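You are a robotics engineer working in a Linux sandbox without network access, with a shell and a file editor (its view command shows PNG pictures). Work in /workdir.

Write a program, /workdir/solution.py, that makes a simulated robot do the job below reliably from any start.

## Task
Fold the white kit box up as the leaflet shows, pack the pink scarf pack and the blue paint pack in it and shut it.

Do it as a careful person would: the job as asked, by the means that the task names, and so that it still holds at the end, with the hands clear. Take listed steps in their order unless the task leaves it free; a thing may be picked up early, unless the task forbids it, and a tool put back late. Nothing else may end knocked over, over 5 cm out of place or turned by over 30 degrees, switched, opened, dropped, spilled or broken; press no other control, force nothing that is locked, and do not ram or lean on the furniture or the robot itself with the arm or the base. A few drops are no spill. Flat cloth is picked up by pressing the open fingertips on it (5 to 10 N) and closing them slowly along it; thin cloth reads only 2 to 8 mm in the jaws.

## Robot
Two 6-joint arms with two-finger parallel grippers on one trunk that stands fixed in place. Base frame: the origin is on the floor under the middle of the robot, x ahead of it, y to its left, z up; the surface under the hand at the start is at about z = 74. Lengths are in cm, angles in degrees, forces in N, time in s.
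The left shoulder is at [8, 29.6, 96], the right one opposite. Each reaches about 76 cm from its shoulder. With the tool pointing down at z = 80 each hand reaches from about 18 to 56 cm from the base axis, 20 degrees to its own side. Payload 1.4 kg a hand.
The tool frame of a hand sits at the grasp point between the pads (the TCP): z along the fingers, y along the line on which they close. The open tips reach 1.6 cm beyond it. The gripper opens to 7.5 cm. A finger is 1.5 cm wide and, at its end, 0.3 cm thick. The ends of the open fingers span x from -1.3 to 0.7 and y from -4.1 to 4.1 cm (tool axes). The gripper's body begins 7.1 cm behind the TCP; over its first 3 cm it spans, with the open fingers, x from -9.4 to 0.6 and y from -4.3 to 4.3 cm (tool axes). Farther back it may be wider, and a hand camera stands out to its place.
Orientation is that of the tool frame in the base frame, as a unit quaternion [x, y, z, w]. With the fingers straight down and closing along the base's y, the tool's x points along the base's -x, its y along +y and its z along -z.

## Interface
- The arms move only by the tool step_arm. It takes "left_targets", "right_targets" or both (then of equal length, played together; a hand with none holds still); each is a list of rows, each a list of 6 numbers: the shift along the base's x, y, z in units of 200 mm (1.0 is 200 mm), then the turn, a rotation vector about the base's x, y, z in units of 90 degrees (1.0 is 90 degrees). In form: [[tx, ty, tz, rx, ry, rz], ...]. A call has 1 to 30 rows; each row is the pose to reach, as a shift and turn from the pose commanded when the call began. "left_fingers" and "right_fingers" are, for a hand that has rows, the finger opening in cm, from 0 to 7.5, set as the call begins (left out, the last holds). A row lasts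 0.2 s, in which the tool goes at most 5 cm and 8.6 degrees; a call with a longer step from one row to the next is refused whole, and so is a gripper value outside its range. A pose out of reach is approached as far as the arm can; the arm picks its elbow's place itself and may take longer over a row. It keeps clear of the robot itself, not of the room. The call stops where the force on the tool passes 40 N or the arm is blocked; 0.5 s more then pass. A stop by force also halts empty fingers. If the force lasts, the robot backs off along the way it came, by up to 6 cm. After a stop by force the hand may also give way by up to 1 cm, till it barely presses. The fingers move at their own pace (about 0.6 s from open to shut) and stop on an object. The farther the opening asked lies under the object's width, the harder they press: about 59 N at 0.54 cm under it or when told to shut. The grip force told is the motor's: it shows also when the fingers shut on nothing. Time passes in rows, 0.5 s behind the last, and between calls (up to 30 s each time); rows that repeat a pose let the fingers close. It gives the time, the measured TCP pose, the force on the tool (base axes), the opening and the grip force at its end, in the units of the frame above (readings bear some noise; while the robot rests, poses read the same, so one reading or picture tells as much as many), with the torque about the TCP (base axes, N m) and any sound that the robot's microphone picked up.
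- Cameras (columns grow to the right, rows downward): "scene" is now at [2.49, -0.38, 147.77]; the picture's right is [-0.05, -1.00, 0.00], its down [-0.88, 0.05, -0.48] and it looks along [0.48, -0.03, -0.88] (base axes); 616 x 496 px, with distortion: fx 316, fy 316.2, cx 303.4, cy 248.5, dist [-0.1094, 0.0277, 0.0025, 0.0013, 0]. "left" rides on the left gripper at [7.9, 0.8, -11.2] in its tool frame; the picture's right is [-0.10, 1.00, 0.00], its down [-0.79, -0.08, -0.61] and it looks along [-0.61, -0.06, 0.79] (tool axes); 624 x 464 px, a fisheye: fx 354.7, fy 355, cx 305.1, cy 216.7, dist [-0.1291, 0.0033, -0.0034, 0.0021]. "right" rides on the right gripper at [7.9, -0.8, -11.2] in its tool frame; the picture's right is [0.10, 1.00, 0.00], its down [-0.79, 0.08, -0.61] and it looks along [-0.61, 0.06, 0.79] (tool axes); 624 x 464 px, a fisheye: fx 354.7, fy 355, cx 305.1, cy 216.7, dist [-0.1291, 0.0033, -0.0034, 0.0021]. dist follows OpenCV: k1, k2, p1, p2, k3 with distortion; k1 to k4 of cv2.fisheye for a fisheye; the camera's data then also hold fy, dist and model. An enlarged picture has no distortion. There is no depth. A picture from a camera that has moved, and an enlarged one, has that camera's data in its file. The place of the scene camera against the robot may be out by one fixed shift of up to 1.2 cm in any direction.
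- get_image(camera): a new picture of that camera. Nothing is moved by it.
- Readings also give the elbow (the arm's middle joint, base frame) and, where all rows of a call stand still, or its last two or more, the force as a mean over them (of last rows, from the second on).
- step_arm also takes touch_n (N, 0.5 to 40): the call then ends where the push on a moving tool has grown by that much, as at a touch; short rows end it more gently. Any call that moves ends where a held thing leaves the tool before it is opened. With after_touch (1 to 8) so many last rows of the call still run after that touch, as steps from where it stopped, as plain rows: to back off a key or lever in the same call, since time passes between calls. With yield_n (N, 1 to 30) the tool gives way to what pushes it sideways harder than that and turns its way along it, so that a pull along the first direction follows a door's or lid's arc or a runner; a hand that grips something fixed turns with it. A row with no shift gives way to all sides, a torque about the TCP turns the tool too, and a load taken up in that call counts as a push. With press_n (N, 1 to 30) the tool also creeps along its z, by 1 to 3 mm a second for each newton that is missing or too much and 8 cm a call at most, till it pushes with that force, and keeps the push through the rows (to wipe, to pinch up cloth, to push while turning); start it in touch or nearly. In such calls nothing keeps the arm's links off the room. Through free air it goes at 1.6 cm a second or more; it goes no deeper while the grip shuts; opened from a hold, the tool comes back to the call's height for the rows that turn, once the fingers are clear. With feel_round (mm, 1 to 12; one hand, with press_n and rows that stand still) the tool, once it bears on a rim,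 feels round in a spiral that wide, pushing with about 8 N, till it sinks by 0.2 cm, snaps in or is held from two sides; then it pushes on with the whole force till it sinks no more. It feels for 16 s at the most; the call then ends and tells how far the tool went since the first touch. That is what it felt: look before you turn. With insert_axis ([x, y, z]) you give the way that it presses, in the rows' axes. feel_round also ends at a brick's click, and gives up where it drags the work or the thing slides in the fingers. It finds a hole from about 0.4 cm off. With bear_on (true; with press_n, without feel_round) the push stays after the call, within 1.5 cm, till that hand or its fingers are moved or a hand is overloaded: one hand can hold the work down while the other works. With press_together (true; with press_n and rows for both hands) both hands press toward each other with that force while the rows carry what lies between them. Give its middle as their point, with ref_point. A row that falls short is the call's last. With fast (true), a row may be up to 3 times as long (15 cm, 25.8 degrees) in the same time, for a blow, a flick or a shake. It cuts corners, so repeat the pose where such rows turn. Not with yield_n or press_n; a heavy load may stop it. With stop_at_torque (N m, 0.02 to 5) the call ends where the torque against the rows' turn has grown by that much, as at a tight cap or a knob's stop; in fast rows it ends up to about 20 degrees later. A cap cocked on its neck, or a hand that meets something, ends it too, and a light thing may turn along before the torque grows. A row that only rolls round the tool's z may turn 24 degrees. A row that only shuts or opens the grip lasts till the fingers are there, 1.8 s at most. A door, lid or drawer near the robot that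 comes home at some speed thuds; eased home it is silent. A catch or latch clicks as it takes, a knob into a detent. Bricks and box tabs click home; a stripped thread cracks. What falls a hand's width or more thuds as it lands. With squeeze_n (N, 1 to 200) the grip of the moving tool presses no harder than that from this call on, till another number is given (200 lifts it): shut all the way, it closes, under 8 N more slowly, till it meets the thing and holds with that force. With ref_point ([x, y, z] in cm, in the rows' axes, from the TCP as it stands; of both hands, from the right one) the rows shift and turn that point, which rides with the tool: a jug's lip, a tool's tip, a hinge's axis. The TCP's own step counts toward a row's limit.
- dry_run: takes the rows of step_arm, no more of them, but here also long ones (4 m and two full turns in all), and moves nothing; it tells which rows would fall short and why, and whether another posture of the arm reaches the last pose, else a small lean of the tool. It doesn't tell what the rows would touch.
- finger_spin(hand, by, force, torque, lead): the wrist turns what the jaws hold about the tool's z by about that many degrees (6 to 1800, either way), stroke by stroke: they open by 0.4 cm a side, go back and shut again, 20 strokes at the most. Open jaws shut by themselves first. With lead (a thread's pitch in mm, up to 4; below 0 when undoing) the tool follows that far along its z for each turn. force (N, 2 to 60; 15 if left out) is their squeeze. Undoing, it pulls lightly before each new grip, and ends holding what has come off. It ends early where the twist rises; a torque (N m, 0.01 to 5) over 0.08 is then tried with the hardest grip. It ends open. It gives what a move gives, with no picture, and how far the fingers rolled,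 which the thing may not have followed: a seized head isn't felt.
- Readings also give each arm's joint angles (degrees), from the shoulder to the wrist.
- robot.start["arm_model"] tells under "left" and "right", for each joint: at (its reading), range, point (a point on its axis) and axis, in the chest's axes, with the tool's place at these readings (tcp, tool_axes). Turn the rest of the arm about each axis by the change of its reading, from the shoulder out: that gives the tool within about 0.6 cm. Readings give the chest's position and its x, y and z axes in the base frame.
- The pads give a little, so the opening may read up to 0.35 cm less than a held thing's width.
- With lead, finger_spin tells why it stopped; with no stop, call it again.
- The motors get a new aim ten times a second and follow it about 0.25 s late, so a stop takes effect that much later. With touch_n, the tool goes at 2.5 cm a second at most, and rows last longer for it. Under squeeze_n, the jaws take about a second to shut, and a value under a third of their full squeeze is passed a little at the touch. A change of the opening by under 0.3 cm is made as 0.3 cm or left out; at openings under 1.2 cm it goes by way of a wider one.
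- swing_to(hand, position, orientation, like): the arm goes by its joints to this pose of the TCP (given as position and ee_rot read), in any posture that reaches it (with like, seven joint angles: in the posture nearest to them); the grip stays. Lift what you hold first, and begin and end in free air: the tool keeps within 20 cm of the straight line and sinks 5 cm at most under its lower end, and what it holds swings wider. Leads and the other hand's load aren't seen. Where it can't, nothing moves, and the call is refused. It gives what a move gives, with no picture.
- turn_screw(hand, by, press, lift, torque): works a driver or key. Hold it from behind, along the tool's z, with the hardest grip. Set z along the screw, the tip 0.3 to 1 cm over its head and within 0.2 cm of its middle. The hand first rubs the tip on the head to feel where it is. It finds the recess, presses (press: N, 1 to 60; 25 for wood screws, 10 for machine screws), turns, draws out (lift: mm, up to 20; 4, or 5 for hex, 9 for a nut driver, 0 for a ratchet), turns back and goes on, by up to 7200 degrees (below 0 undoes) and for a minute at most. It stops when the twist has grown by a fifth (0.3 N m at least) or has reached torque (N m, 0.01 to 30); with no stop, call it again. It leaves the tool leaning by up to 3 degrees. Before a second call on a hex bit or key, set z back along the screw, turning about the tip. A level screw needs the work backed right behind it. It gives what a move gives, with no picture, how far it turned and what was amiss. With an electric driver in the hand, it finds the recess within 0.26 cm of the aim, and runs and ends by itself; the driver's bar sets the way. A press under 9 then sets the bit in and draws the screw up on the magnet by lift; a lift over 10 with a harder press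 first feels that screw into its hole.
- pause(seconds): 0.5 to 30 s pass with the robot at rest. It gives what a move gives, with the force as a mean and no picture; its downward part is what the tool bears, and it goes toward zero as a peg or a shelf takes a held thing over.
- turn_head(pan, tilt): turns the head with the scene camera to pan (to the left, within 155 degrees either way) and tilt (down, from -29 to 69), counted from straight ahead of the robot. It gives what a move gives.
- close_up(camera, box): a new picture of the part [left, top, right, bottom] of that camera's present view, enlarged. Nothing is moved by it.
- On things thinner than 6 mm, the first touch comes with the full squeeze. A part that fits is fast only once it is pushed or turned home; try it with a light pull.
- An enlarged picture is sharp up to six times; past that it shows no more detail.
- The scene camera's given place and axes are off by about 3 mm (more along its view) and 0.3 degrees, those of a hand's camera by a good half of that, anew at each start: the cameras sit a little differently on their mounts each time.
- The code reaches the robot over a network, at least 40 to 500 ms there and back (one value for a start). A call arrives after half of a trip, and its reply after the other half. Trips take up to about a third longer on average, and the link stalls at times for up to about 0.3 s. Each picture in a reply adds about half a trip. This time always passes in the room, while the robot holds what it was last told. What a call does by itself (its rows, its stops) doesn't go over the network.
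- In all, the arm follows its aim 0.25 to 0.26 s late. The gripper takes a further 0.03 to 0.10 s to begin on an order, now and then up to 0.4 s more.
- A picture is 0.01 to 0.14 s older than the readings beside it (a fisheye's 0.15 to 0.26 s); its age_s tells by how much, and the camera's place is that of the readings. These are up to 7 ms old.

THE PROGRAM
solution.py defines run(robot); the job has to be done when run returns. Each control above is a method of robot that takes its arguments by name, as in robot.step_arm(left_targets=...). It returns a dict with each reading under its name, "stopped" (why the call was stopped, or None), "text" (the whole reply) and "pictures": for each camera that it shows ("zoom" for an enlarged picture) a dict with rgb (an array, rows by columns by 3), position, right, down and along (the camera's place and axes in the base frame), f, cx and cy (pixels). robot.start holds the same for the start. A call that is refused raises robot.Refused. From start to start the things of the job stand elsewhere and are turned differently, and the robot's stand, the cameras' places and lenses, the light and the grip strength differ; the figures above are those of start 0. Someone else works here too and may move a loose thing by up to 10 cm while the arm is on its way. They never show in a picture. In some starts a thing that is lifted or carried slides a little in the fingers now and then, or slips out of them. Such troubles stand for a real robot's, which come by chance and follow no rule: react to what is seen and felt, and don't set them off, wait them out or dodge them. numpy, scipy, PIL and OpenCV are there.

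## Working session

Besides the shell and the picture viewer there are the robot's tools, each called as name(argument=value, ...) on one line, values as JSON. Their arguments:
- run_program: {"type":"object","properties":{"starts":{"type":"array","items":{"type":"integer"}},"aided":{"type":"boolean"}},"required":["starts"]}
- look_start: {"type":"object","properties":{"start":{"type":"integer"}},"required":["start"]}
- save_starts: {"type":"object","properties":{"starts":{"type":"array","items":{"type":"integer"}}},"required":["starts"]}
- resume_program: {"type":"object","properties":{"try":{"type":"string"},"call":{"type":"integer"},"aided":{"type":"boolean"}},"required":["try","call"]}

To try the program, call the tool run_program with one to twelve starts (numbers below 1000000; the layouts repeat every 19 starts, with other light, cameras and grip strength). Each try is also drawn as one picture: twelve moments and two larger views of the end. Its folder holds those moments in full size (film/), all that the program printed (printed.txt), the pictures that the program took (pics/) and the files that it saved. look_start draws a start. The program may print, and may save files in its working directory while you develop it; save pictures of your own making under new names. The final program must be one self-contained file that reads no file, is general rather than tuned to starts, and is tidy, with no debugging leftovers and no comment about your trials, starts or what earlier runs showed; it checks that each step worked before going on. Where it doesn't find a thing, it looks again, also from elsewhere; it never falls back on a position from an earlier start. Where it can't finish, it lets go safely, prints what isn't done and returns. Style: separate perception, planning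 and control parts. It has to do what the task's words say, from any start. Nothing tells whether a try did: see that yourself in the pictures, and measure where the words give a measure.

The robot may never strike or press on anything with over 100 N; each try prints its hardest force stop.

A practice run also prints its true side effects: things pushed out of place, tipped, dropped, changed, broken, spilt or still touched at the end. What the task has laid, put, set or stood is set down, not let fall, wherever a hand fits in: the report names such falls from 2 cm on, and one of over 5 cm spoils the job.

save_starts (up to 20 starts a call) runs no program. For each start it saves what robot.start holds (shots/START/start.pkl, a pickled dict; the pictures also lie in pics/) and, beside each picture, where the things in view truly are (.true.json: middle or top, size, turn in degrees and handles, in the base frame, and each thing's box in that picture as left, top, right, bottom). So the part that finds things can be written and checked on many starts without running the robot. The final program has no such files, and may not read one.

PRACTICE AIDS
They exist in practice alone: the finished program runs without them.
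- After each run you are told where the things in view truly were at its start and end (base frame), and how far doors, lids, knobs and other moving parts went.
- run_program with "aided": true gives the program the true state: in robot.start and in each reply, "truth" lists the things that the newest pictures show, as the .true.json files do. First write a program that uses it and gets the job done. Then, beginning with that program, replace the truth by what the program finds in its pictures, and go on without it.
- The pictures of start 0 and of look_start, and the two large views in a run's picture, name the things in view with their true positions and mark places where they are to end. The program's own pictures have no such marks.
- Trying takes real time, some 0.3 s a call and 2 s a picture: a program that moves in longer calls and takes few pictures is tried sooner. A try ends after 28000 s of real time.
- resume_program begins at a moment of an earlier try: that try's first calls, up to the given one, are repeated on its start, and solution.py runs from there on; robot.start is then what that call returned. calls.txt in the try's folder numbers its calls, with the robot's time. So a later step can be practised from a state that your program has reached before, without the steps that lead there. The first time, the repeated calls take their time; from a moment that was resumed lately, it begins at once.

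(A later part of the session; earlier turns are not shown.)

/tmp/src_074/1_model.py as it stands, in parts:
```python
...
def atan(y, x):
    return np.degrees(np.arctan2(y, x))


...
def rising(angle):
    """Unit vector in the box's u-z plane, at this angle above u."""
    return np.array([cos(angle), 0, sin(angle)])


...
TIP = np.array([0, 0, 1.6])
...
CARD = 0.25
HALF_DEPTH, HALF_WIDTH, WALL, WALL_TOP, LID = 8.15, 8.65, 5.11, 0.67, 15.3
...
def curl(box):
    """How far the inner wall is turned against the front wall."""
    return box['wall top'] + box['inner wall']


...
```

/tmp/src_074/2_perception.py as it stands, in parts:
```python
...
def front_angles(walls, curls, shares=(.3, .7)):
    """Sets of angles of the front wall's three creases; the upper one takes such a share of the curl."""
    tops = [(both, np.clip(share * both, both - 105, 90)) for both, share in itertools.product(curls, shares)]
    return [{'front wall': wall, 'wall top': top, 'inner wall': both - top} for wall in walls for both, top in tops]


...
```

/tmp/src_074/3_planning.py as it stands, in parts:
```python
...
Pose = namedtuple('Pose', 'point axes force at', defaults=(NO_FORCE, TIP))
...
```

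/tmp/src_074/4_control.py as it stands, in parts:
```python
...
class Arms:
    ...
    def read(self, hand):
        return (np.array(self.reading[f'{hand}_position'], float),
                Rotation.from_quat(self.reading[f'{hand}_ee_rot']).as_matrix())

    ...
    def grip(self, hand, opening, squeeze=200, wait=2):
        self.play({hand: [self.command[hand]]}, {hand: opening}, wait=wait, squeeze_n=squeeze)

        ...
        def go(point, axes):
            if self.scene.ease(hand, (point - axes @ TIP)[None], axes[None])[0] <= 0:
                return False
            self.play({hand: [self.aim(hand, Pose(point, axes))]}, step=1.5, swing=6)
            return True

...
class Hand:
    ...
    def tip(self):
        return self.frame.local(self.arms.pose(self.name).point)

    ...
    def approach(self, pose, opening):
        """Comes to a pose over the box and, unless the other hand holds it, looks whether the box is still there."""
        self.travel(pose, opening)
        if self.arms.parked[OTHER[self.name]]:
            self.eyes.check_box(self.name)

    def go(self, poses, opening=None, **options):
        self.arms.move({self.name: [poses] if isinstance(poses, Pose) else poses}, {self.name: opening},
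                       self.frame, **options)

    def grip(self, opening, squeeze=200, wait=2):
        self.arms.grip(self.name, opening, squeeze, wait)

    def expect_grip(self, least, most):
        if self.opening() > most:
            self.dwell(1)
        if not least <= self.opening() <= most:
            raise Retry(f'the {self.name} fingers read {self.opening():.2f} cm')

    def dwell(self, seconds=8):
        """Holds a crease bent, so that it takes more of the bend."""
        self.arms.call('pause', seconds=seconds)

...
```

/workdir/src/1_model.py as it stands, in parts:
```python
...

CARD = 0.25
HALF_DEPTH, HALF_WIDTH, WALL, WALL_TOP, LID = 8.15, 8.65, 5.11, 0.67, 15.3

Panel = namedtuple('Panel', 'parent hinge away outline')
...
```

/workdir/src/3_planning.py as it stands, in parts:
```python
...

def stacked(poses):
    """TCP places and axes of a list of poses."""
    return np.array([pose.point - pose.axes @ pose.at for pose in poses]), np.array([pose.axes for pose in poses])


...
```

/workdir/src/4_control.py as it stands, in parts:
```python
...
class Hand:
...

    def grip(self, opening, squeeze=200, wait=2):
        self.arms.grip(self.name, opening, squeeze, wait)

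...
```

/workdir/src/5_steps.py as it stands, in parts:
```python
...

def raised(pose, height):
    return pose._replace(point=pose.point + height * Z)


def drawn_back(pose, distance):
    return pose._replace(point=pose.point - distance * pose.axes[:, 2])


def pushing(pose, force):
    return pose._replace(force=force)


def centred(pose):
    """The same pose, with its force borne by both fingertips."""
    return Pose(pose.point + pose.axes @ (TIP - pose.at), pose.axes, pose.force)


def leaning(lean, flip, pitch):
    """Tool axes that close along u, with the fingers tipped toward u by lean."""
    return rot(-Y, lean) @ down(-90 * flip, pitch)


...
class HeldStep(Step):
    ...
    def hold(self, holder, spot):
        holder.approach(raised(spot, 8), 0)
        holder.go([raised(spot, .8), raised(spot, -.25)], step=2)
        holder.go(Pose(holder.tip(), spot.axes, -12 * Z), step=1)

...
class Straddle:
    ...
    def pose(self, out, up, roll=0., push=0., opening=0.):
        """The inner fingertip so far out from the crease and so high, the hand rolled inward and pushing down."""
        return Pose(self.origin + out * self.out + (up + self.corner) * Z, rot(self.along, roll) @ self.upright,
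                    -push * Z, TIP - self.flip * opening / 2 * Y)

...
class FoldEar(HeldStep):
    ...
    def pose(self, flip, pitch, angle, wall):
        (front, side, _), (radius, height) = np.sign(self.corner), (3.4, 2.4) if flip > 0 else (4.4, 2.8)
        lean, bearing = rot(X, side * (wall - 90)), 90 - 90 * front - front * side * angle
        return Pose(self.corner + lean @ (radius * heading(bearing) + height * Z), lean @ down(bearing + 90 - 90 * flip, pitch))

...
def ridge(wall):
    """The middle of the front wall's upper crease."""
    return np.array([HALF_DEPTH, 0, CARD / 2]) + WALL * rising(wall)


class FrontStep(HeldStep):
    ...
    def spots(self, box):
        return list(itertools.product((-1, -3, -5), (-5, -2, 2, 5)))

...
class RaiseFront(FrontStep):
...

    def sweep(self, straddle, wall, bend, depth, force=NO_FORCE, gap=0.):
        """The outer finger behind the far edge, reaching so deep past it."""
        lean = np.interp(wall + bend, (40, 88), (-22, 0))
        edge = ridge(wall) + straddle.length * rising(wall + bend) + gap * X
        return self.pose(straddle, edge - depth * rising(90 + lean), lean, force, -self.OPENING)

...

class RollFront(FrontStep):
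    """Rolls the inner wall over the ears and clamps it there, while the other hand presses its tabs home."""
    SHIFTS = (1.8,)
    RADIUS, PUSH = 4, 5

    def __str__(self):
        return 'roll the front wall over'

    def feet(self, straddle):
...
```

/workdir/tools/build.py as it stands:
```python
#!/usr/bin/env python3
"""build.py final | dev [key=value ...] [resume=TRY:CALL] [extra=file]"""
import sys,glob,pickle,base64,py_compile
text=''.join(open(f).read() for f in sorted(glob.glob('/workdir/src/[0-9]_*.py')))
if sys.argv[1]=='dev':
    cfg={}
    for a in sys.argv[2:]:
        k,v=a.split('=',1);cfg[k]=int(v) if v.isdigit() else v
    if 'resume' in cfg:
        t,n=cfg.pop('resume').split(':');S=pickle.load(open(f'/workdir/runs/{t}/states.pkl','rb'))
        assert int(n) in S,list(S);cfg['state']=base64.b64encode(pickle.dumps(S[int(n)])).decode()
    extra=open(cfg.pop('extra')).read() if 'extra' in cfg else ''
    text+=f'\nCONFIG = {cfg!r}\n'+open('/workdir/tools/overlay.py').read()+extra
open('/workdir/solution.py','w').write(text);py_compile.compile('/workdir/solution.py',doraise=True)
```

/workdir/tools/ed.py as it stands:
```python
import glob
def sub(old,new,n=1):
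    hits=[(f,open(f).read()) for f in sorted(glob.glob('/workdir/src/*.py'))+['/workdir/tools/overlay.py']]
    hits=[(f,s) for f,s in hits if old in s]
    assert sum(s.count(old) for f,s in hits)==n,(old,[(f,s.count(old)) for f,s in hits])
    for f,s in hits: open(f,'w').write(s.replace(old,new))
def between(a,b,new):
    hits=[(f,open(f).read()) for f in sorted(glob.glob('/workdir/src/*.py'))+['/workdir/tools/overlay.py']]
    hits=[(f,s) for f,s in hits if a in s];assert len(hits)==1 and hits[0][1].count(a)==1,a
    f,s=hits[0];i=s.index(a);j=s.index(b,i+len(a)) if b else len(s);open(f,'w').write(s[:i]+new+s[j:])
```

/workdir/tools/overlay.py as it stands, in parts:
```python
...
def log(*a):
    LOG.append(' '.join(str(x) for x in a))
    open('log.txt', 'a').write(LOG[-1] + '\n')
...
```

```bash
cd /workdir; python3 tools/lg.py 075; for n in $(grep "> raise" runs/075*/log.txt | sed 's/\[\([0-9]*\)\].*/\1/' | head -2); do python3 tools/lg.py 075 t $n; done
```

```text
== 075_start16
=> @(40 6 62) RS=87 RFE=61 RBE=88 LS=88 LFE=61 LBE=89
303 crease R front ear L e30 c0 f1 p0 l0 | hold (-26 -6) e30 c2 => RFE=89
319 crease L front ear L e30 c7 f-1 p15 l0 | hold (-26 -6) e30 c2 => LFE=88
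335 raise front wall L e15 c0 f1 p0 | hold (-3 -2) e30 c10 !! the left fingers read 0.00 cm =>
363 raise front wall L e15 c6 f1 p0 | hold (-3 -2) e30 c10 => FW=12 WT=40/50 IW=18/5
394 roll front wall over L e14 c0 f1 p0 | hold (-3 5) e19 c10 !! the left fingers read 0.00 cm => WT=39/50 IW=18/5 !! dev stop. Not done: roll the front wall over, press the front wall's
[335] 178s > raise the front wall left e15 c0 flip=1 pitch=0 at=(13.3 1.8) | hold (-3 -2) e30 c10
 [336] r (-2.9 -1.9 8.4)w0.00 F (-2 1 1) box (0.2 0.1 0.2) -0 
 [338] r (-2.8 -1.9 0.3)w0.00 F (-4 1 2) box (0.2 0.1 0.1) -0 
 [339] r (-3.1 -1.8 0.1)w0.00 F (3 -2 10) box (0.2 0.1 0.1) -0 
 [340] l (16.6 2.0 6.2)(19.4 2.0 5.1) F (-2 7 0) box (0.2 0.1 0.1) -0 
 [341] l (16.8 1.8 2.3)(19.6 1.8 1.2) F (0 1 1) box (0.2 0.1 0.1) -0 
 [342] l (16.8 1.8 1.5)(19.6 1.8 0.3) F (1 2 0) box (0.2 0.1 0.1) -0 
 [343] l (17.0 1.7 0.9)(19.8 1.7 -0.2) F (1 -2 3) box (0.2 0.1 0.1) -0 
 [344] l (15.5 1.7 1.1)(18.3 1.7 -0.1) F (6 -4 1) box (0.2 0.1 0.1) -0 
 [345] l (15.4 1.7 2.4)(18.2 1.7 1.2) F (6 -5 -3) box (0.2 0.1 0.1) -0 FW=5 IW=2 WT=2
 [346] l (13.7 2.2 4.3)(16.5 2.2 3.0) F (1 -4 -1) box (0.2 0.1 0.1) -0 FW=-0 WT=1
 [347] l (13.3 2.1 5.7)(16.0 2.1 4.5) F (0 -1 -2) box (0.2 0.1 0.1) -0 
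 [348] l (12.7 2.0 6.9)(15.4 2.0 5.7) F (1 -3 -1) box (0.2 0.1 0.1) -0 
 [349] l (11.8 2.0 7.8)(14.6 2.0 6.9) F (4 -8 -1) box (0.2 0.1 0.1) -0 
 [350] l (10.4 2.0 8.1)(13.3 2.0 7.3) F (-1 4 -0) box (0.2 0.1 0.1) -0 
 [351] l (8.6 2.1 7.5)(11.6 2.0 7.0) F (0 2 -1) box (0.2 0.1 0.1) -0 
 [352] l (7.0 1.9 6.7)(10.0 1.9 6.5) F (1 -4 0) box (0.2 0.1 0.1) -0 
 [353] l (5.5 1.8 5.6)(8.5 1.8 5.6) F (2 -3 2) box (0.2 0.1 0.1) -0 
 [354] l (8.1 1.9 5.6)w0.00 F (0 1 0) box (0.2 0.1 0.1) -0 
 PRINT raise the front wall: the left fingers read 0.00 cm; looking again
 [355] l (8.1 1.9 5.5)w0.00 F (0 -1 1) box (0.2 0.1 0.1) -0 
 [356] l (7.9 2.2 6.7)w0.00 F (1 1 -2) box (0.2 0.1 0.1) -0 
 [357] l (8.0 2.3 11.4)w0.00 F (-0 1 -2) box (0.2 0.1 0.1) -0 
 [358] l (22.8 25.3 22.4)w0.00 F (2 -3 2) box (0.2 0.1 0.1) -0 
 [359] r (-2.8 -1.9 0.4)w0.00 F (-1 0 0) box (0.2 0.1 0.1) -0 
 [360] r (-2.6 -1.8 2.0)w0.00 F (-12 4 1) box (0.2 0.1 0.1) -0 
 [361] r (-2.5 -1.7 9.9)w0.00 F (7 -3 -0) box (0.2 0.1 0.1) -0 
 [362] r (-44.0 -11.0 22.4)w0.00 F (-0 -2 1) box (0.2 0.1 0.1) -0 
[363] 203s =: at (39.7 6.0 61.4) err (0.1 -0.2 0.4) IW=3/1
[363] 203s > raise the front wall left e15 c6 flip=1 pitch=0 at=(13.3 1.8) | hold (-3 -2) e30 c10
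 [364] r (-2.9 -2.0 8.4)w0.00 F (-0 -0 2) box (0.2 0.1 0.1) -0 
 [366] r (-2.8 -2.0 0.4)w0.00 F (-1 0 2) box (0.2 0.1 0.1) -0 
 [367] r (-3.1 -1.9 0.1)w0.00 F (2 1 11) box (0.2 0.1 0.1) -0 
 [368] l (16.8 1.9 6.2)(19.6 1.9 5.1) F (-4 10 -1) box (0.2 0.1 0.1) -0 
 [369] l (17.0 1.8 2.3)(19.7 1.8 1.2) F (-4 6 2) box (0.2 0.1 0.1) -0 
 [370] l (16.9 1.9 1.4)(19.7 1.9 0.3) F (-1 1 1) box (0.2 0.1 0.1) -0 
 [371] l (16.9 1.9 1.0)(19.7 1.9 -0.2) F (-0 1 2) box (0.2 0.1 0.1) -0 
 [372] l (15.5 1.8 1.1)(18.3 1.8 -0.1) F (5 -2 2) box (0.2 0.1 0.1) -0 
 [373] l (15.4 1.8 2.4)(18.2 1.8 1.2) F (4 -0 -2) box (0.2 0.1 0.1) -0 FW=5 WT=3
 [374] l (15.1 1.8 3.9)(17.9 1.8 2.8) F (4 -2 -1) box (0.2 0.1 0.1) -0 FW=11 IW=5 WT=6
 [375] l (14.6 1.8 5.1)(17.4 1.8 4.0) F (1 4 -2) box (0.2 0.1 0.1) -0 FW=15 IW=8 WT=9
 [376] l (14.0 1.8 6.4)(16.8 1.7 5.3) F (4 -5 -2) box (0.2 0.1 0.1) -0 FW=23
 [377] l (12.9 1.8 7.5)(15.8 1.8 6.7) F (2 3 0) box (0.2 0.1 0.1) -0 FW=32
 [378] l (11.9 1.7 8.2)(14.8 1.7 7.6) F (4 -3 0) box (0.2 0.1 0.1) -0 FW=40
 [379] l (11.0 1.6 8.1)(14.1 1.6 7.8) F (7 -6 2) box (0.2 0.1 0.1) -0 FW=42 IW=10 WT=11
 [380] l (10.2 1.5 8.0)(13.2 1.6 8.1) F (6 -3 7) box (0.2 0.1 0.1) -0 IW=14 WT=17
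 [381] l (7.5 1.6 6.6)(10.5 1.6 6.8) F (3 2 4) box (0.2 0.1 0.1) -0 FW=40 IW=16 WT=54
 [382] l (11.4 1.5 6.8)w0.21 F (5 4 5) box (0.1 0.2 0.1) 1 FW=34 IW=9
 [383] l (11.7 1.5 6.2)w0.18 F (2 -6 4) box (0.1 0.2 0.1) 1 FW=26 IW=12 WT=61
 [384] l (12.1 1.6 5.0)w0.18 F (1 5 5) box (0.1 0.2 0.1) 1 FW=12 IW=16 WT=74
 [385] l (12.2 1.6 3.9)w0.18 F (0 1 8) box (0.1 0.2 0.1) 1 FW=-0 WT=88
 [386] l (12.3 1.6 3.7)w0.18 F (-2 -1 17) box (0.1 0.2 0.1) 1 
 [388] l (12.0 1.6 4.2)w0.18 F (1 3 1) box (0.1 0.2 0.1) 1 FW=3 IW=13
 [389] l (9.8 1.6 3.5)(14.2 1.6 4.7) F (1 -1 1) box (0.1 0.2 0.1) 1 FW=11 IW=7 WT=65
 [390] l (8.0 2.0 8.9)(12.4 2.0 10.0) F (0 -6 -1) box (0.1 0.2 0.1) 1 IW=5 WT=50
 [391] l (20.7 24.1 22.3)(24.6 26.3 22.3) F (3 -4 2) box (0.1 0.2 0.1) 1 
 [392] r (-3.0 -1.9 7.9)w0.00 F (2 -1 -0) box (0.1 0.2 0.1) 1 
 [393] r (-43.9 -11.1 22.3)w0.00 F (1 -5 3) box (0.1 0.2 0.1) 1 
[394] 238s =: at (39.6 6.0 61.6) err (0.1 -0.2 -0.4) FW=14/12 WT=40/50 IW=18/5
```

```bash
cd /workdir; python3 tools/lg.py 075 t 394; python3 tools/lg.py 074 | tail -5;  n=$(grep "> roll" runs/074*/log.txt | sed 's/\[\([0-9]*\)\].*/\1/' | head -1); python3 tools/lg.py 074 t $n | head -24
```

```text
[394] 238s > roll the front wall over left e14 c0 flip=1 pitch=0 at=(13.3 1.8) | hold (-3 5) e19 c10
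 [395] r (-3.0 5.3 8.3)w0.00 F (-3 1 1) box (0.2 0.2 0.1) 0 
 [397] r (-2.7 5.2 0.3)w0.00 F (-1 0 2) box (0.2 0.2 0.1) 0 
 [398] r (-3.1 5.3 -0.1)w0.00 F (2 -1 11) box (0.2 0.2 0.1) 0 
 [399] l (15.7 1.8 8.7)(21.4 1.9 6.9) F (5 -8 0) box (0.2 0.2 0.1) 0 
 [400] l (14.9 1.9 4.8)(20.5 2.0 3.0) F (2 -4 0) box (0.2 0.2 0.1) 0 WT=54
 [401] l (4.7 2.1 3.4)(10.7 2.1 3.4) F (-0 0 1) box (0.2 0.2 0.1) 0 FW=9 WT=50
 [402] l (4.9 2.1 3.1)(9.4 2.1 3.1) F (-0 3 0) box (0.2 0.2 0.1) 0 
 [403] l (5.4 2.0 2.6)(9.3 2.0 2.7) F (0 1 1) box (0.2 0.2 0.1) 0 
 [404] l (6.0 2.0 2.2)(9.5 2.0 2.3) F (1 1 3) box (0.2 0.2 0.1) 0 
 [405] l (7.1 2.0 1.8)(10.0 2.0 1.9) F (-0 -1 1) box (0.2 0.2 0.1) 0 
 [406] l (7.6 2.0 1.1)w0.00 F (1 -8 -2) box (0.2 0.2 0.1) 0 
 [407] l (7.7 1.8 1.1)w0.00 F (0 0 -0) box (0.2 0.2 0.1) 0 
 [408] l (7.7 1.8 1.1)w0.00 F (-0 -1 -0) box (0.2 0.2 0.1) 0 
 PRINT roll the front wall over: the left fingers read 0.00 cm; looking again
 [409] l (7.7 1.8 1.1)w0.00 F (0 -2 -1) box (0.2 0.2 0.1) 0 
 [410] l (7.7 2.1 2.3)w0.00 F (1 -1 -1) box (0.2 0.2 0.1) 0 
 [411] l (7.7 2.3 10.0)w0.00 F (-0 5 -1) box (0.2 0.2 0.1) 0 RS=85
 [412] l (22.8 25.2 22.5)w0.00 F (-0 -2 -1) box (0.2 0.2 0.1) 0 
 [413] r (-2.8 5.3 0.2)w0.00 F (-2 0 1) box (0.2 0.2 0.1) 0 
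 [414] r (-2.8 5.4 1.8)w0.00 F (-3 -0 -1) box (0.2 0.2 0.1) 0 
 [415] r (-2.7 5.5 9.4)w0.00 F (-0 -0 -1) box (0.2 0.2 0.1) 0 
 [416] r (-44.0 -11.0 22.4)w0.00 F (2 -1 0) box (0.2 0.2 0.1) 0 
[417] 261s =: at (39.6 6.0 61.6) err (0.1 -0.2 -0.4) WT=39/50 IW=18/5
== 074_start16
=> @(40 6 61) WT=8 IW=17/10 RS=87 RFE=88 RBE=88 LS=88 LFE=88 LBE=88
347 raise front wall L e24 c0 f1 p0 | hold (-3 -2) e30 c9 !STOP[357] the held thing left the tool; t => FW=37 WT=14/10 IW=34
370 roll front wall over L e13 c0 f1 p0 | hold (-3 5) e19 c10 !reach[row 1: the arm would meet the other] !! out of reach => FW=52 WT=33 IW=74
399 roll front wall over L e24 c6 f1 p0 | hold (-3 5) e19 c10 !reach[row 1: the arm would meet the other] !! out of reach => WT=35 !! dev stop. Not done: roll the front wall over, pack the pink scarf pac
[370] 30s > roll the front wall over left e13 c0 flip=1 pitch=0 at=(13.3 1.8) | hold (-3 5) e19 c10
 [371] r (-3.2 5.0 8.3)w0.00 F (-2 0 -0) box (0.1 0.2 0.1) 0 
 [373] r (-2.9 4.9 0.2)w0.00 F (-1 0 2) box (0.1 0.2 0.1) 0 
 [374] r (-3.2 4.9 -0.1)w0.00 F (3 -0 10) box (0.1 0.2 0.1) 0 
 [375] l (14.1 2.0 11.1)(19.8 2.0 9.2) F (-4 11 -1) box (0.1 0.2 0.1) 0 
 [376] l (13.1 2.0 6.9)(18.8 2.0 5.1) F (2 -5 -2) box (0.1 0.2 0.1) 0 
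 [377] l (4.7 1.9 4.5)(10.6 1.9 4.5) F (0 2 5) box (0.1 0.2 0.1) 0 FW=90 IW=86 LFE=90 RFE=90 WT=26
 [378] l (4.8 1.9 3.9)(9.2 1.9 4.0) F (-0 -5 3) box (0.1 0.2 0.1) 0 IW=97
 [379] l (5.3 1.9 3.6)(9.2 1.9 3.6) F (-1 2 3) box (0.1 0.2 0.1) 0 FW=88 IW=104
 [380] l (5.6 1.9 3.1)(9.2 1.9 3.1) F (-1 0 4) box (0.1 0.2 0.1) 0 IW=114
 [381] l (6.0 1.9 2.6)(9.1 1.9 2.6) F (-3 0 3) box (0.2 0.1 0.1) 0 FW=90 IW=125
 [382] l (6.3 1.9 2.5)(8.3 1.9 2.4) F (-0 8 2) box (0.2 0.1 0.1) 0 IW=130
 [383] l (6.8 1.9 2.5)(8.2 1.9 2.5) F (-0 1 1) box (0.2 0.1 0.1) 0 IW=128 WT=38
 [384] l (7.3 1.9 2.5)(8.2 1.9 2.5) F (-0 -1 0) box (0.2 0.1 0.1) 0 IW=124 RS=88 WT=54
 [385] l (7.3 1.9 2.3)(8.2 1.9 2.3) F (-1 4 10) box (0.2 0.1 0.1) 0 IW=122 WT=57
 [386] l (7.1 1.9 2.3)(8.1 1.9 2.4) F (4 2 11) box (0.2 0.1 0.1) 0 IW=120 WT=59
 [387] l (7.1 1.9 2.1)(8.4 1.9 2.4) F (5 1 11) box (0.2 0.1 0.1) 0 
 [388] !! left hand out of reach, approached as far as the arm can: row 1 (row 1: the arm would meet the other
 [388] l (7.1 1.9 2.0)(8.5 1.9 2.5) F (5 1 11) box (0.2 0.1 0.1) 0 
 [389] l (7.2 1.9 2.2)(8.6 1.9 2.6) F (1 1 1) box (0.2 0.1 0.1) 0 
 PRINT roll the front wall over: out of reach; looking again
 [390] l (7.2 1.9 2.2)(8.6 1.9 2.6) F (1 -2 -0) box (0.1 0.1 0.1) 0 
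 [391] l (5.8 1.9 1.9)(9.5 1.9 2.9) F (1 1 -0) box (0.1 0.1 0.1) 0 IW=109 WT=48
 [392] l (5.1 1.9 3.8)(9.0 1.9 3.7) F (-3 6 1) box (0.1 0.1 0.1) 0 FW=82 IW=89 WT=39
```

```bash
cd /workdir; cat > /tmp/e.py <<'EOF'
exec(open('/workdir/tools/ed.py').read())
between('''    def sweep(self, straddle, wall, bend''','class RollFront(FrontStep):','''    def sweep(self, straddle, wall, depth, effort=0., gap=0.):
        """The outer finger behind the wall, reaching so deep past its far edge."""
        lean, radius = np.interp(wall, (68, 90), (-25, 0)), WALL + straddle.length - depth
        point = ridge(0) - WALL * X + radius * rising(wall) + CARD / 2 * rising(wall - 90) + gap * X
        force = (np.interp(wall, (0, 15), (0, CREASE)) / radius * rising(wall + 90)
                 - np.interp(wall, (20, 45, 62), (7, 4, 0)) * rising(wall))
        return self.pose(straddle, point, lean, effort * force, -self.OPENING)

    def pinched(self, straddle, wall, roll, effort=0.):
        return self.pose(straddle, ridge(wall) + .25 * rising(90 + roll), roll, effort * CREASE / WALL * rising(wall + 90))

    def key_poses(self, straddle, box):
        return [self.sweep(straddle, 0, 0, 1), raised(self.sweep(straddle, 0, 0, gap=.9), 5), self.sweep(straddle, 60, 0),
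                self.pinched(straddle, 90, 0, 1), self.pinched(straddle, 8, 15, -1), drawn_back(self.pinched(straddle, 45, 15), 6)]

    def folds(self, box):
        return front_angles([28], [60])[0]

    def work(self, hand, way, box):
        straddle, edge = way.straddle, ridge(box['front wall']) + way.straddle.length * rising(box['front wall'] + curl(box))
        start = max(atan(edge[2] - 1.2, edge[0] - HALF_DEPTH), 0)
        beside = self.sweep(straddle, start, 0, gap=.9)
        hand.approach(raised(beside, 5), self.OPENING)
        hand.go(raised(beside, 1), step=2.5)
        hand.go(beside, step=.5, wait=1)
        if start < 2:
            hand.go(pushing(beside, -3 * Z), step=1)
            hand.go(pushing(self.sweep(straddle, 0, 0), -7 * X - 2 * Z), step=.7, wait=1)
        for wall in np.linspace(start, 90, 13)[1:]:
            hand.go([self.sweep(straddle, wall, np.interp(wall, (55, 90), (0, 5.25)), 1)], step=1.2)
        hand.go(self.pinched(straddle, 90, 0, 1), 0, squeeze_n=50, wait=6)
        hand.expect_grip(.1, .6)
        for wall, roll, effort in ((70, 5, 0), (50, 10, -.5), (30, 15, -1), (8, 15, -1)):
            hand.go([self.pinched(straddle, wall, roll, effort)], step=1.2)
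        hand.dwell(4)
        hand.go([self.pinched(straddle, wall, 15) for wall in (25, 45)], step=1.5)
        hand.grip(4.5)
        hand.go(drawn_back(self.pinched(straddle, 45, 15), 6))


''')
sub("CARD = 0.25\n","CARD = 0.25\nCREASE = 35                # N cm that it takes to bend a long crease\n")
sub("return list(itertools.product((-1, -3, -5), (-5, -2, 2, 5)))","return list(itertools.product((0, -2, -4), (-5, -2, 2, 5)))")
sub("spot.axes, -12 * Z), step=1)","spot.axes, -14 * Z), step=1)")
EOF
python3 /tmp/e.py; python3 tools/build.py dev resume=075_start16:335 tail=10 steps=3
```

```text
(no output)
```

resume_program(try="075_start16", call=334, aided=true)

```text
start 16: the program ran to its end; ended at 775 s after 82 calls; force stops 0; side effects: none; picture: runs/076_start16/film.png
truly, at the start (base frame, cm): white kit box middle [40.0, -0.3, 74.1], turned 141.0 degrees; pink scarf pack middle [65.1, -1.8, 75.0], turned 87.0 degrees; white kit box inside top [39.9, -0.4, 74.3], turned 141.0 degrees; blue paint pack middle [65.9, 16.3, 74.9], turned -165.0 degrees; white kit box back wall middle [33.3, -8.7, 74.1], turned to -0.0 degrees (shut 90.0, open 0.0); white kit box right front ear middle [38.0, 15.1, 74.1], turned to -0.0 degrees (shut 90.0, open 0.0); white kit box lid middle [26.9, -16.6, 74.1], turned to 0.0 degrees (shut 90.0, open 0.0); white kit box right back ear middle [24.6, -1.6, 74.1], turned to 0.0 degrees (shut 90.0, open 0.0); white kit box right side middle [31.2, 6.7, 74.1], turned to 0.0 degrees (shut 90.0, open 0.0); white kit box left back ear middle [42.0, -15.7, 74.1], turned to 0.0 degrees (shut 90.0, open 0.0); white kit box right lid wing middle [18.7, -10.5, 74.1], turned to 0.0 degrees (shut 90.0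, open 0.0); white kit box left lid wing middle [34.6, -23.3, 74.1], turned to 0.0 degrees (shut 90.0, open 0.0); white kit box front wall middle [46.7, 8.0, 74.1], turned to -0.0 degrees (shut 90.0, open 0.0); white kit box wall top middle [48.5, 10.3, 74.1], turned to -0.0 degrees (shut 90.0, open 0.0); white kit box inner wall middle [50.3, 12.5, 74.1], turned to -0.0 degrees (shut 90.0, open 0.0); white kit box lid flap middle [20.8, -24.2, 74.1], turned to 0.0 degrees (shut 90.0, open 0.0)
truly, at the end (base frame, cm): white kit box middle [39.3, 5.8, 74.1], turned 152.0 degrees; pink scarf pack middle [65.1, -1.8, 75.0], turned 87.0 degrees; white kit box inside top [39.2, 5.7, 74.3], turned 152.0 degrees; blue paint pack middle [65.9, 16.3, 74.9], turned -165.0 degrees; kit box leaflet middle [49.0, -30.0, 87.3], turned -132.0 degrees; white kit box lid flap middle [24.8, -21.2, 74.2], turned to 0.6 degrees (shut 90.0, open 0.0); white kit box right front ear middle [37.9, 15.6, 76.9], turned to 88.6 degrees (shut 90.0, open 0.0); white kit box left lid wing middle [38.2, -17.7, 74.2], turned to 0.2 degrees (shut 90.0, open 0.0); white kit box wall top middle [44.7, 15.9, 78.5], turned to 26.8 degrees (shut 90.0, open 0.0); white kit box inner wall middle [43.6, 13.9, 79.9], turned to 76.3 degrees (shut 90.0, open 0.0); white kit box lid middle [29.4, -12.6, 74.2], turned to -0.1 degrees (shut 90.0, open 0.0); white kit box right side middle [31.6, 10.0, 76.7], turned to 86.7 degrees (shut 90.0, open 0.0); white kit box front wall middle [43.9, 14.4, 76.2], turned to 52.0 degrees (shut 90.0, open 0.0); white kit box right lid wing middle [20.3, -8.1, 74.2], turned to 0.5 degrees (shut 90.0, open 0.0); white kit box left front ear middle [48.2, 10.1, 76.8], turned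 to 88.4 degrees (shut 90.0, open 0.0); white kit box left back ear middle [40.8, -3.9, 76.8], turned to 88.7 degrees (shut 90.0, open 0.0)
truly, parts that move: white kit box back wall turns from 90 (shut) to 0 (open) degrees: -0 at the start, -4.7 to 0.1 on the way, 0.1 at the end; white kit box right front ear turns from 90 (shut) to 0 (open) degrees: -0 at the start, -0 to 149.3 on the way, 88.6 at the end; white kit box lid turns from 90 (shut) to 0 (open) degrees: 0 at the start, -0.2 to 2.7 on the way, -0.1 at the end; white kit box right back ear turns from 90 (shut) to 0 (open) degrees: 0 at the start, 0 to 88.3 on the way, 88.1 at the end; white kit box right side turns from 90 (shut) to 0 (open) degrees: 0 at the start, 0 to 89.6 on the way, 86.7 at the end; white kit box left back ear turns from 90 (shut) to 0 (open) degrees: 0 at the start, 0 to 88.9 on the way, 88.7 at the end; white kit box right lid wing turns from 90 (shut) to 0 (open) degrees: 0 at the start, 0 to 0.6 on the way, 0.5 at the end; white kit box left lid wing turns from 90 (shut) to 0 (open) degrees: 0 at the start, 0 to 0.2 on the way, 0.2 at the end
e right wi
```

```bash
cd /workdir; python3 tools/lg.py 076; for n in $(grep "> r" runs/076*/log.txt | sed 's/\[\([0-9]*\)\].*/\1/' | head -2); do python3 tools/lg.py 076 t $n | sed 's/box (0.[0-9] 0.[0-9] 0.[12]) -\?0//'; done
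```

```text
== 076_start16
=> @(40 6 61) RS=87 RFE=88 RBE=88 LS=88 LFE=88 LBE=89
336 raise front wall L e12 c0 f1 p0 | hold (-4 -2) e30 c12 => FW=24 WT=18/1 IW=41/55
372 roll front wall over L e14 c0 f1 p0 | hold (-4 -2) e30 c12 => FW=51 WT=30/21 IW=70/76
394 roll front wall over L e24 c0 f1 p0 | hold (-4 -2) e30 c12 => WT=31/27 IW=73/76 !! dev stop. Not done: roll the front wall over, press the front wall's
[336] 45s > raise the front wall left e12 c0 flip=1 pitch=0 at=(13.3 1.8) | hold (-4 -2) e30 c12
 [338] r (-3.9 -2.1 8.7)w0.00 F (2 -2 1)  LBE=89 LFE=88 LS=88 RBE=88 RFE=88 RS=87
 [340] r (-3.9 -2.1 0.5)w0.00 F (1 -0 1)  
 [341] r (-4.5 -1.9 -0.1)w0.00 F (1 -1 11)  
 [342] l (16.9 1.9 6.2)(19.6 1.9 5.0) F (-0 1 -0)  
 [343] l (17.0 1.9 2.4)(19.7 1.9 1.1) F (4 -8 -2)  
 [344] l (16.8 1.8 1.4)(19.6 1.8 0.1) F (0 0 0)  
 [345] l (16.9 1.8 1.1)(19.6 1.8 -0.1) F (3 -5 0)  
 [346] l (15.4 1.8 1.3)(18.1 1.8 -0.1) F (6 0 2)  
 [347] l (15.3 1.8 2.6)(18.0 1.8 1.2) F (6 1 -1) box (0.0 0.2 0.1) 1 FW=5 IW=2 WT=3
 [348] l (14.7 1.8 4.5)(17.4 1.8 3.1) F (4 6 1) box (0.0 0.2 0.1) 1 FW=10 IW=8 WT=9
 [349] l (14.2 1.9 5.6)(16.9 1.9 4.2) F (8 -3 -0) box (0.0 0.2 0.1) 1 FW=14 IW=11 WT=12
 [350] l (13.6 1.9 6.7)(16.3 1.9 5.3) F (5 -0 1) box (-0.0 0.3 0.1) 1 FW=20
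 [351] l (12.8 1.9 7.8)(15.5 1.9 6.4) F (4 -2 1) box (-0.0 0.3 0.1) 1 FW=28
 [352] l (11.8 1.9 8.7)(14.5 1.9 7.4) F (3 -1 -0) box (-0.0 0.3 0.1) 1 FW=37
 [353] l (10.8 2.0 9.6)(13.5 2.0 8.3) F (3 -3 -0) box (-0.0 0.3 0.1) 1 FW=46 IW=8 WT=10
 [354] l (9.5 1.9 10.4)(12.2 1.9 9.0) F (5 -7 0) box (-0.0 0.3 0.1) 1 FW=55
 [355] l (7.7 2.0 10.2)(10.4 2.0 8.8) F (3 -0 1) box (-0.0 0.3 0.1) 1 FW=67 IW=7 WT=8
 [356] l (5.6 2.0 9.2)(8.4 2.0 8.1) F (5 -9 1) box (-0.0 0.3 0.1) 1 FW=82 IW=5 WT=6
 [357] l (4.4 1.9 7.8)(7.3 1.9 7.2) F (3 -8 1) box (-0.0 0.3 0.1) 1 FW=90 LFE=90 RFE=90
 [358] l (4.2 1.9 6.7)(7.3 1.9 6.6) F (5 -3 4) box (-0.0 0.3 0.1) 1 WT=8
 [359] l (7.2 2.0 6.6)w0.21 F (5 -2 5) box (-0.2 0.3 0.1) 1 IW=-2 LFE=93 RFE=94 WT=1
 [360] l (9.4 2.0 6.3)w0.21 F (-2 5 3) box (-0.2 0.3 0.1) 1 FW=72 IW=11 LFE=88 RFE=89 WT=11
 [361] l (11.8 2.0 4.8)w0.21 F (-1 1 4) box (-0.2 0.2 0.1) 1 FW=42 IW=43 WT=15
 [362] l (13.1 2.0 2.5)w0.21 F (-0 -4 1) box (-0.2 0.2 0.1) 1 FW=16 IW=77 WT=12
 [363] l (13.1 1.9 0.8)w0.21 F (1 1 6) box (-0.2 0.2 0.1) 1 FW=-0 IW=97 WT=8
 [365] l (12.2 1.9 3.8)w0.21 F (2 0 0) box (-0.2 0.2 0.1) 1 FW=31 IW=70 WT=4
 [366] l (9.6 2.0 3.3)(14.0 1.9 4.5) F (1 0 -1) box (-0.2 0.2 0.1) 1 FW=27 IW=57 WT=1
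 [367] l (8.0 2.0 9.0)(12.4 2.0 10.2) F (0 3 -3) box (-0.2 0.2 0.1) 1 FW=24 IW=55
 [368] l (20.7 24.2 22.4)(24.7 26.4 22.4) F (2 -3 2) box (-0.2 0.2 0.1) 1 
 [369] r (-4.0 -2.1 8.1)w0.00 F (0 0 -2) box (-0.2 0.2 0.1) 1 
 [371] r (-44.0 -11.3 22.6)w0.00 F (0 5 -3) box (-0.2 0.2 0.1) 1 
[372] 84s =: at (39.5 5.7 61.9) err (0.1 -0.2 -0.1) FW=23/24 WT=18/1 IW=41/55
[372] 85s > roll the front wall over left e14 c0 flip=1 pitch=0 at=(13.3 1.8) | hold (-4 -2) e30 c12
 [374] r (-3.9 -2.0 8.6)w0.00 F (5 -2 -2)  
 [376] r (-3.9 -2.2 0.4)w0.00 F (0 0 2)  
 [377] r (-4.5 -1.8 -0.1)w0.00 F (2 -0 12)  
 [378] l (14.8 1.8 10.1)(20.5 1.8 8.2) F (-4 10 0)  
 [379] l (13.8 1.9 5.8)(19.5 1.9 3.9) F (3 -4 -1)  IW=58
 [380] l (4.5 1.9 4.3)(10.6 1.9 4.3) F (1 -0 4)  FW=90 IW=106 LFE=90 WT=10
 [381] l (4.6 1.9 3.9)(9.4 1.9 3.9) F (1 7 5)  FW=89 IW=112
 [382] l (5.2 1.9 3.3)(9.1 1.9 3.4) F (0 4 3)  IW=122
 [383] l (5.5 1.9 2.9)(9.0 1.9 2.9) F (-0 -3 5)  IW=129
 [384] l (5.8 1.9 2.6)(8.7 1.9 2.7) F (-2 7 4)  FW=90 IW=133 WT=12
 [385] l (5.8 1.9 2.7)(8.2 1.9 2.6) F (-2 1 3)  
 [386] l (6.3 1.9 2.7)(8.1 1.8 2.7) F (-1 7 0)  IW=132 WT=25
 [387] l (7.1 1.9 2.7)(8.1 1.9 2.6) F (-0 3 -0)  IW=126 RS=88 WT=47
 [388] l (4.9 1.8 2.8)(9.9 1.8 2.7) F (0 1 0)  FW=86 IW=108 WT=30
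 [389] l (5.0 2.0 8.8)(10.0 2.0 8.7) F (-0 2 -1)  FW=51 IW=76 LFE=88 RS=87 WT=21
 [390] l (20.8 24.0 22.3)(25.2 26.3 22.3) F (4 -2 3)  
 [391] r (-4.0 -2.0 8.2)w0.00 F (-0 0 -2)  
 [393] r (-43.7 -11.0 22.6)w0.00 F (2 -5 2)  
[394] 111s =: at (39.4 5.7 61.8) err (0.0 -0.2 -0.2) FW=51/51 WT=30/21 IW=70/76
```

```bash
cd /workdir; cat > /tmp/e.py <<'EOF'
exec(open('/workdir/tools/ed.py').read())
sub('''        for wall in np.linspace(start, 90, 13)[1:]:
            hand.go([self.sweep(straddle, wall, np.interp(wall, (55, 90), (0, 5.25)), 1)], step=1.2)
        hand.go(self.pinched(straddle, 90, 0, 1), 0, squeeze_n=50, wait=6)
        hand.expect_grip(.1, .6)
        for wall, roll, effort in ((70, 5, 0), (50, 10, -.5), (30, 15, -1), (8, 15, -1)):
            hand.go([self.pinched(straddle, wall, roll, effort)], step=1.2)
''','''        hand.go([self.sweep(straddle, wall, np.interp(wall, (55, 90), (0, 5)), 1) for wall in np.linspace(start, 90, 13)[1:]],
                step=1.2)
        hand.sink_to(self.sweep(straddle, 90, 5.25, .8))
        hand.go(self.pinched(straddle, 90, 0, .8), 0, squeeze_n=50, wait=6)
        hand.expect_grip(.1, .6)
        hand.go([self.pinched(straddle, *stage) for stage in ((70, 5, .3), (50, 10, -.3), (30, 15, -.6), (10, 15, -.7))], step=1.2)
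''')
sub('''    def grip(self, opening, squeeze=200, wait=2):
        self.arms.grip(self.name''','''    def sink_to(self, pose):
        """Goes down to a pose, making up for the friction that holds the fingertips back."""
        extra = 0.
        for _ in range(5):
            self.go(raised(pose, -extra), step=.8, wait=1)
            short = self.tip()[2] - centred(pose).point[2]
            if short < .12:
                return
            extra += min(.9 * short, 1.5)

    def grip(self, opening, squeeze=200, wait=2):
        self.arms.grip(self.name''')
between('def raised(pose, height):','def leaning(','')
sub('''def stacked(poses):''','''def raised(pose, height):
    return pose._replace(point=pose.point + height * Z)


def drawn_back(pose, distance):
    return pose._replace(point=pose.point - distance * pose.axes[:, 2])


def pushing(pose, force):
    return pose._replace(force=force)


def centred(pose):
    """The same pose, with its force borne by both fingertips."""
    return Pose(pose.point + pose.axes @ (TIP - pose.at), pose.axes, pose.force)


def stacked(poses):''')
EOF
python3 /tmp/e.py; python3 tools/build.py dev resume=075_start16:335 tail=10 steps=3
```

```text
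(no output)
```

resume_program(try="075_start16", call=334, aided=true)

```text
start 16: the program ran to its end; ended at 776 s after 75 calls; force stops 0; side effects: none; picture: runs/077_start16/film.png
truly, at the start (base frame, cm): white kit box middle [40.0, -0.3, 74.1], turned 141.0 degrees; pink scarf pack middle [65.1, -1.8, 75.0], turned 87.0 degrees; white kit box inside top [39.9, -0.4, 74.3], turned 141.0 degrees; blue paint pack middle [65.9, 16.3, 74.9], turned -165.0 degrees; white kit box back wall middle [33.3, -8.7, 74.1], turned to -0.0 degrees (shut 90.0, open 0.0); white kit box right front ear middle [38.0, 15.1, 74.1], turned to -0.0 degrees (shut 90.0, open 0.0); white kit box lid middle [26.9, -16.6, 74.1], turned to 0.0 degrees (shut 90.0, open 0.0); white kit box right back ear middle [24.6, -1.6, 74.1], turned to 0.0 degrees (shut 90.0, open 0.0); white kit box right side middle [31.2, 6.7, 74.1], turned to 0.0 degrees (shut 90.0, open 0.0); white kit box left back ear middle [42.0, -15.7, 74.1], turned to 0.0 degrees (shut 90.0, open 0.0); white kit box right lid wing middle [18.7, -10.5, 74.1], turned to 0.0 degrees (shut 90.0, open 0.0); white kit box left lid wing middle [34.6, -23.3, 74.1], turned to 0.0 degrees (shut 90.0, open 0.0); white kit box front wall middle [46.7, 8.0, 74.1], turned to -0.0 degrees (shut 90.0, open 0.0); white kit box wall top middle [48.5, 10.3, 74.1], turned to -0.0 degrees (shut 90.0, open 0.0); white kit box inner wall middle [50.3, 12.5, 74.1], turned to -0.0 degrees (shut 90.0, open 0.0); white kit box lid flap middle [20.8, -24.2, 74.1], turned to 0.0 degrees (shut 90.0, open 0.0)
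truly, at the end (base frame, cm): white kit box middle [39.0, 5.6, 74.1], turned 153.0 degrees; pink scarf pack middle [65.1, -1.8, 75.0], turned 87.0 degrees; white kit box inside top [39.0, 5.4, 74.3], turned 153.0 degrees; blue paint pack middle [65.9, 16.3, 74.9], turned -165.0 degrees; kit box leaflet middle [49.0, -30.0, 87.3], turned -132.0 degrees; white kit box lid flap middle [25.0, -21.7, 74.2], turned to 0.6 degrees (shut 90.0, open 0.0); white kit box right front ear middle [37.4, 15.3, 76.9], turned to 88.3 degrees (shut 90.0, open 0.0); white kit box left lid wing middle [38.4, -18.0, 74.2], turned to 0.2 degrees (shut 90.0, open 0.0); white kit box inner wall middle [43.2, 13.7, 80.2], turned to 38.3 degrees (shut 90.0, open 0.0); white kit box wall top middle [44.2, 15.6, 78.4], turned to 56.5 degrees (shut 90.0, open 0.0); white kit box lid middle [29.5, -13.0, 74.1], turned to -0.0 degrees (shut 90.0, open 0.0); white kit box right side middle [31.2, 9.6, 76.7], turned to 86.6 degrees (shut 90.0, open 0.0); white kit box front wall middle [43.5, 14.3, 76.1], turned to 50.2 degrees (shut 90.0, open 0.0); white kit box right lid wing middle [20.3, -8.7, 74.2], turned to 0.5 degrees (shut 90.0, open 0.0); white kit box left front ear middle [47.8, 9.9, 76.8], turned to 88.3 degrees (shut 90.0, open 0.0); white kit box left back ear middle [40.7, -4.1, 76.8], turned to 88.6 degrees (shut 90.0, open 0.0)
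truly, parts that move: white kit box back wall turns from 90 (shut) to 0 (open) degrees: -0 at the start, -0.4 to 0.4 on the way, 0 at the end; white kit box right front ear turns from 90 (shut) to 0 (open) degrees: -0 at the start, -0 to 90.4 on the way, 88.3 at the end; white kit box lid turns from 90 (shut) to 0 (open) degrees: 0 at the start, -0.1 to 0.3 on the way, -0 at the end; white kit box right back ear turns from 90 (shut) to 0 (open) degrees: 0 at the start, 0 to 88.2 on the way, 88 at the end; white kit box right side turns from 90 (shut) to 0 (open) degrees: 0 at the start, 0 to 90.2 on the way, 86.6 at the end; white kit box left back ear turns from 90 (shut) to 0 (open) degrees: 0 at the start, 0 to 88.8 on the way, 88.6 at the end; white kit box right lid wing turns from 90 (shut) to 0 (open) degrees: 0 at the start, 0 to 0.6 on the way, 0.5 at the end; white kit box left lid wing turns from 90 (shut) to 0 (open) degrees: 0 at the start, 0 to 0.2 on the way, 0.2 at the end
e right wi
```

```bash
cd /workdir; cat > tools/tr.sh <<'EOF'
#!/bin/bash
# tr.sh RUN PATTERN [count]: traces of the steps whose name matches
cd /workdir; for n in $(grep -E "> ($2)" runs/$1*/log.txt | sed 's/.*\[\([0-9]*\)\] [0-9]*s >.*/\1/' | sed -n "${3:-1,2}p"); do python3 tools/lg.py $1 t $n | sed -E 's/box \(-?0.[0-4] -?0.[0-4] 0.[12]\) -?[01]( |$)//'; done
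EOF
chmod +x tools/tr.sh; python3 tools/lg.py 077; tools/tr.sh 077 "r|press" 1,3
```

```text
== 077_start16
=> @(40 6 61) RS=87 RFE=88 RBE=88 LS=88 LFE=88 LBE=89
336 raise front wall L e12 c0 f1 p0 | hold (-4 -2) e30 c12 !! the left fingers read 0.00 cm => IW=5/-1
360 raise front wall L e14 c6 f1 p0 | hold (-4 -2) e30 c12 => FW=35 WT=17/50 IW=40/2
385 roll front wall over L e15 c0 f1 p0 | hold (-4 -2) e30 c12 !! the left fingers read 1.43 cm => FW=57/50 WT=27/56 IW=64/38 !! dev stop. Not done: roll the front wall over, press the front wall's
[336] 1s > raise the front wall left e12 c0 flip=1 pitch=0 at=(13.3 1.8) | hold (-4 -2) e30 c12
 [338] r (-4.1 -2.1 8.6)w0.00 F (-6 0 1) LBE=89 LFE=88 LS=88 RBE=88 RFE=88 RS=87
 [340] r (-3.9 -2.2 0.5)w0.00 F (-4 2 4) 
 [341] r (-4.5 -1.8 -0.1)w0.00 F (1 0 12) 
 [342] l (16.8 1.9 6.4)(19.6 1.9 5.1) F (-5 11 0) 
 [343] l (16.9 1.9 2.5)(19.6 1.8 1.2) F (1 0 1) 
 [344] l (16.9 1.8 1.5)(19.6 1.8 0.2) F (0 0 1) 
 [345] l (17.0 1.8 1.1)(19.7 1.8 -0.1) F (2 -4 2) 
 [346] l (15.4 1.7 1.3)(18.1 1.7 -0.0) F (7 -2 2) 
 [347] l (1.8 1.9 6.0)(4.8 1.9 5.6) F (1 -6 -0) FW=4
 [348] l (2.1 1.9 5.9)(5.1 1.9 5.5) F (1 -4 -0) 
 [349] l (2.2 2.0 5.6)(5.2 1.9 5.3) F (1 1 1) 
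 [350] l (4.9 1.9 5.5)w0.00 F (-0 0 -0) 
 PRINT raise the front wall: the left fingers read 0.00 cm; looking again
 [351] l (4.8 1.9 5.6)w0.00 F (0 4 0) 
 [352] l (4.7 2.2 6.9)w0.00 F (1 0 -2) 
 [353] l (4.6 2.3 11.5)w0.00 F (0 4 -3) 
 [354] l (22.5 25.3 22.3)w0.00 F (2 -4 2) 
 [355] r (-4.5 -2.1 0.3)w0.00 F (-1 1 -1) 
 [356] r (-4.3 -2.0 2.2)w0.00 F (5 -2 -2) 
 [357] r (-4.3 -2.1 10.0)w0.00 F (-0 1 -1) 
 [359] r (-43.9 -11.1 22.6)w0.00 F (-1 3 -2) 
[360] 27s =: at (39.4 5.7 62.2) err (0.1 -0.2 0.2) FW=-0/4 IW=5/-1 BW=-3/0
[360] 27s > raise the front wall left e14 c6 flip=1 pitch=0 at=(13.3 1.8) | hold (-4 -2) e30 c12
 [362] r (-3.9 -2.1 8.6)w0.00 F (-3 2 1) 
 [364] r (-3.9 -2.1 0.4)w0.00 F (0 -1 2) 
 [365] r (-4.5 -1.7 -0.1)w0.00 F (1 0 12) 
 [366] l (17.0 1.9 6.5)(19.7 1.9 5.2) F (3 -7 -0) 
 [367] l (16.9 1.8 2.4)(19.6 1.8 1.2) F (-4 6 1) 
 [368] l (16.9 1.8 1.5)(19.6 1.8 0.2) F (-3 6 2) 
 [369] l (17.0 1.8 1.1)(19.7 1.8 -0.2) F (-2 4 4) 
 [370] l (15.2 1.8 1.3)(17.9 1.8 -0.1) F (4 4 1) 
 [371] l (4.2 1.8 6.9)(7.2 1.8 6.8) F (4 -2 6) FW=90 IW=6 LFE=90 RFE=90 WT=10
 [372] l (4.4 1.8 6.7)(7.4 1.8 6.6) F (3 0 5) WT=7
 [373] l (4.5 1.7 5.9)(7.6 1.7 5.8) F (4 1 4) IW=2 WT=4
 [374] l (4.6 1.7 5.3)(7.6 1.7 5.2) F (4 5 4) WT=2
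 [375] l (7.3 1.9 5.4)w0.21 F (4 4 -0) IW=-1 WT=0
 [376] l (12.7 1.9 1.2)w0.21 F (1 -0 5) FW=12 IW=4 LFE=88 RFE=89 WT=88
 [378] l (11.5 1.8 3.5)w0.21 F (1 1 0) FW=40 WT=62
 [379] l (9.3 1.9 3.1)(13.6 1.9 4.2) F (0 -1 -1) FW=35 IW=2 WT=50
 [380] l (7.9 2.0 8.9)(12.2 2.0 10.0) F (1 3 -2) 
 [381] l (21.3 23.7 22.4)(25.3 25.8 22.4) F (-2 -0 -1) 
 [382] r (-4.1 -2.1 8.2)w0.00 F (0 -0 -3) 
 [384] r (-43.7 -10.7 22.6)w0.00 F (0 -5 3) 
[385] 63s =: at (39.2 5.5 62.8) err (0.0 -0.2 -0.2) FW=36/35 WT=17/50 IW=40/2
[385] 63s > roll the front wall over left e15 c0 flip=1 pitch=0 at=(13.3 1.8) | hold (-4 -2) e30 c12
 [386] r (-3.8 -2.1 8.6)w0.00 F (2 -0 2) 
 [388] r (-3.8 -2.1 0.5)w0.00 F (1 -0 2) 
 [389] r (-4.3 -1.8 0.1)w0.00 F (0 -0 10) 
 [390] l (13.3 1.9 11.1)(19.0 1.9 9.3) F (-2 8 -1) 
 [391] l (12.4 1.9 6.9)(18.1 1.9 5.1) F (5 -9 -2) WT=52
 [392] l (4.4 1.9 4.3)(10.4 1.8 4.3) F (-0 -2 4) FW=88 IW=10 LS=90 RFE=90 RS=90 WT=97
 [393] l (4.4 1.9 4.1)(9.5 1.9 4.1) F (1 7 4) IW=13
 [394] l (4.8 1.9 3.9)(8.7 1.9 3.9) F (-0 5 6) IW=16
 [395] l (5.0 1.9 3.6)(8.5 1.9 3.6) F (-1 1 7) IW=23 LFE=90
 [396] l (5.5 1.9 3.3)(8.5 1.9 3.3) F (-5 0 6) IW=33
 [397] l (6.0 1.8 3.4)(8.3 1.8 3.3) F (0 -3 2) IW=45
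 [398] l (6.7 1.9 3.4)(8.2 1.9 3.3) F (-1 2 1) IW=64
 [399] l (6.6 1.9 3.4)(8.1 1.9 3.4) F (1 -1 0) FW=90 IW=68 WT=92
 PRINT roll the front wall over: the left fingers read 1.43 cm; looking again
 [401] l (6.6 1.9 3.5)(7.9 1.9 3.4) F (2 3 0) IW=77 WT=87
 [402] l (5.3 1.9 3.6)(9.1 1.9 3.4) F (2 1 1) FW=87 IW=53 WT=81
 [403] l (5.3 1.9 4.8)(9.1 1.9 4.8) F (2 -7 -0) FW=77 IW=46 RFE=88 WT=69
 [404] l (5.1 2.0 12.5)(8.9 2.0 12.5) F (-0 -3 -0) FW=50 IW=38 LFE=88 LS=88 RS=87 WT=56
 [405] l (22.1 23.8 22.3)(25.5 25.5 22.3) F (3 -4 3) 
 [406] r (-4.1 -2.0 0.5)w0.00 F (0 1 -0) 
 [407] r (-4.1 -2.1 2.3)w0.00 F (-10 4 0) 
 [408] r (-4.0 -2.1 10.1)w0.00 F (-4 2 -2) 
 [409] r (-43.6 -10.4 22.6)w0.00 F (1 -6 4) 
[410] 91s =: at (39.0 5.4 62.9) err (0.0 -0.2 -0.1) FW=57/50 WT=27/56 IW=64/38
```

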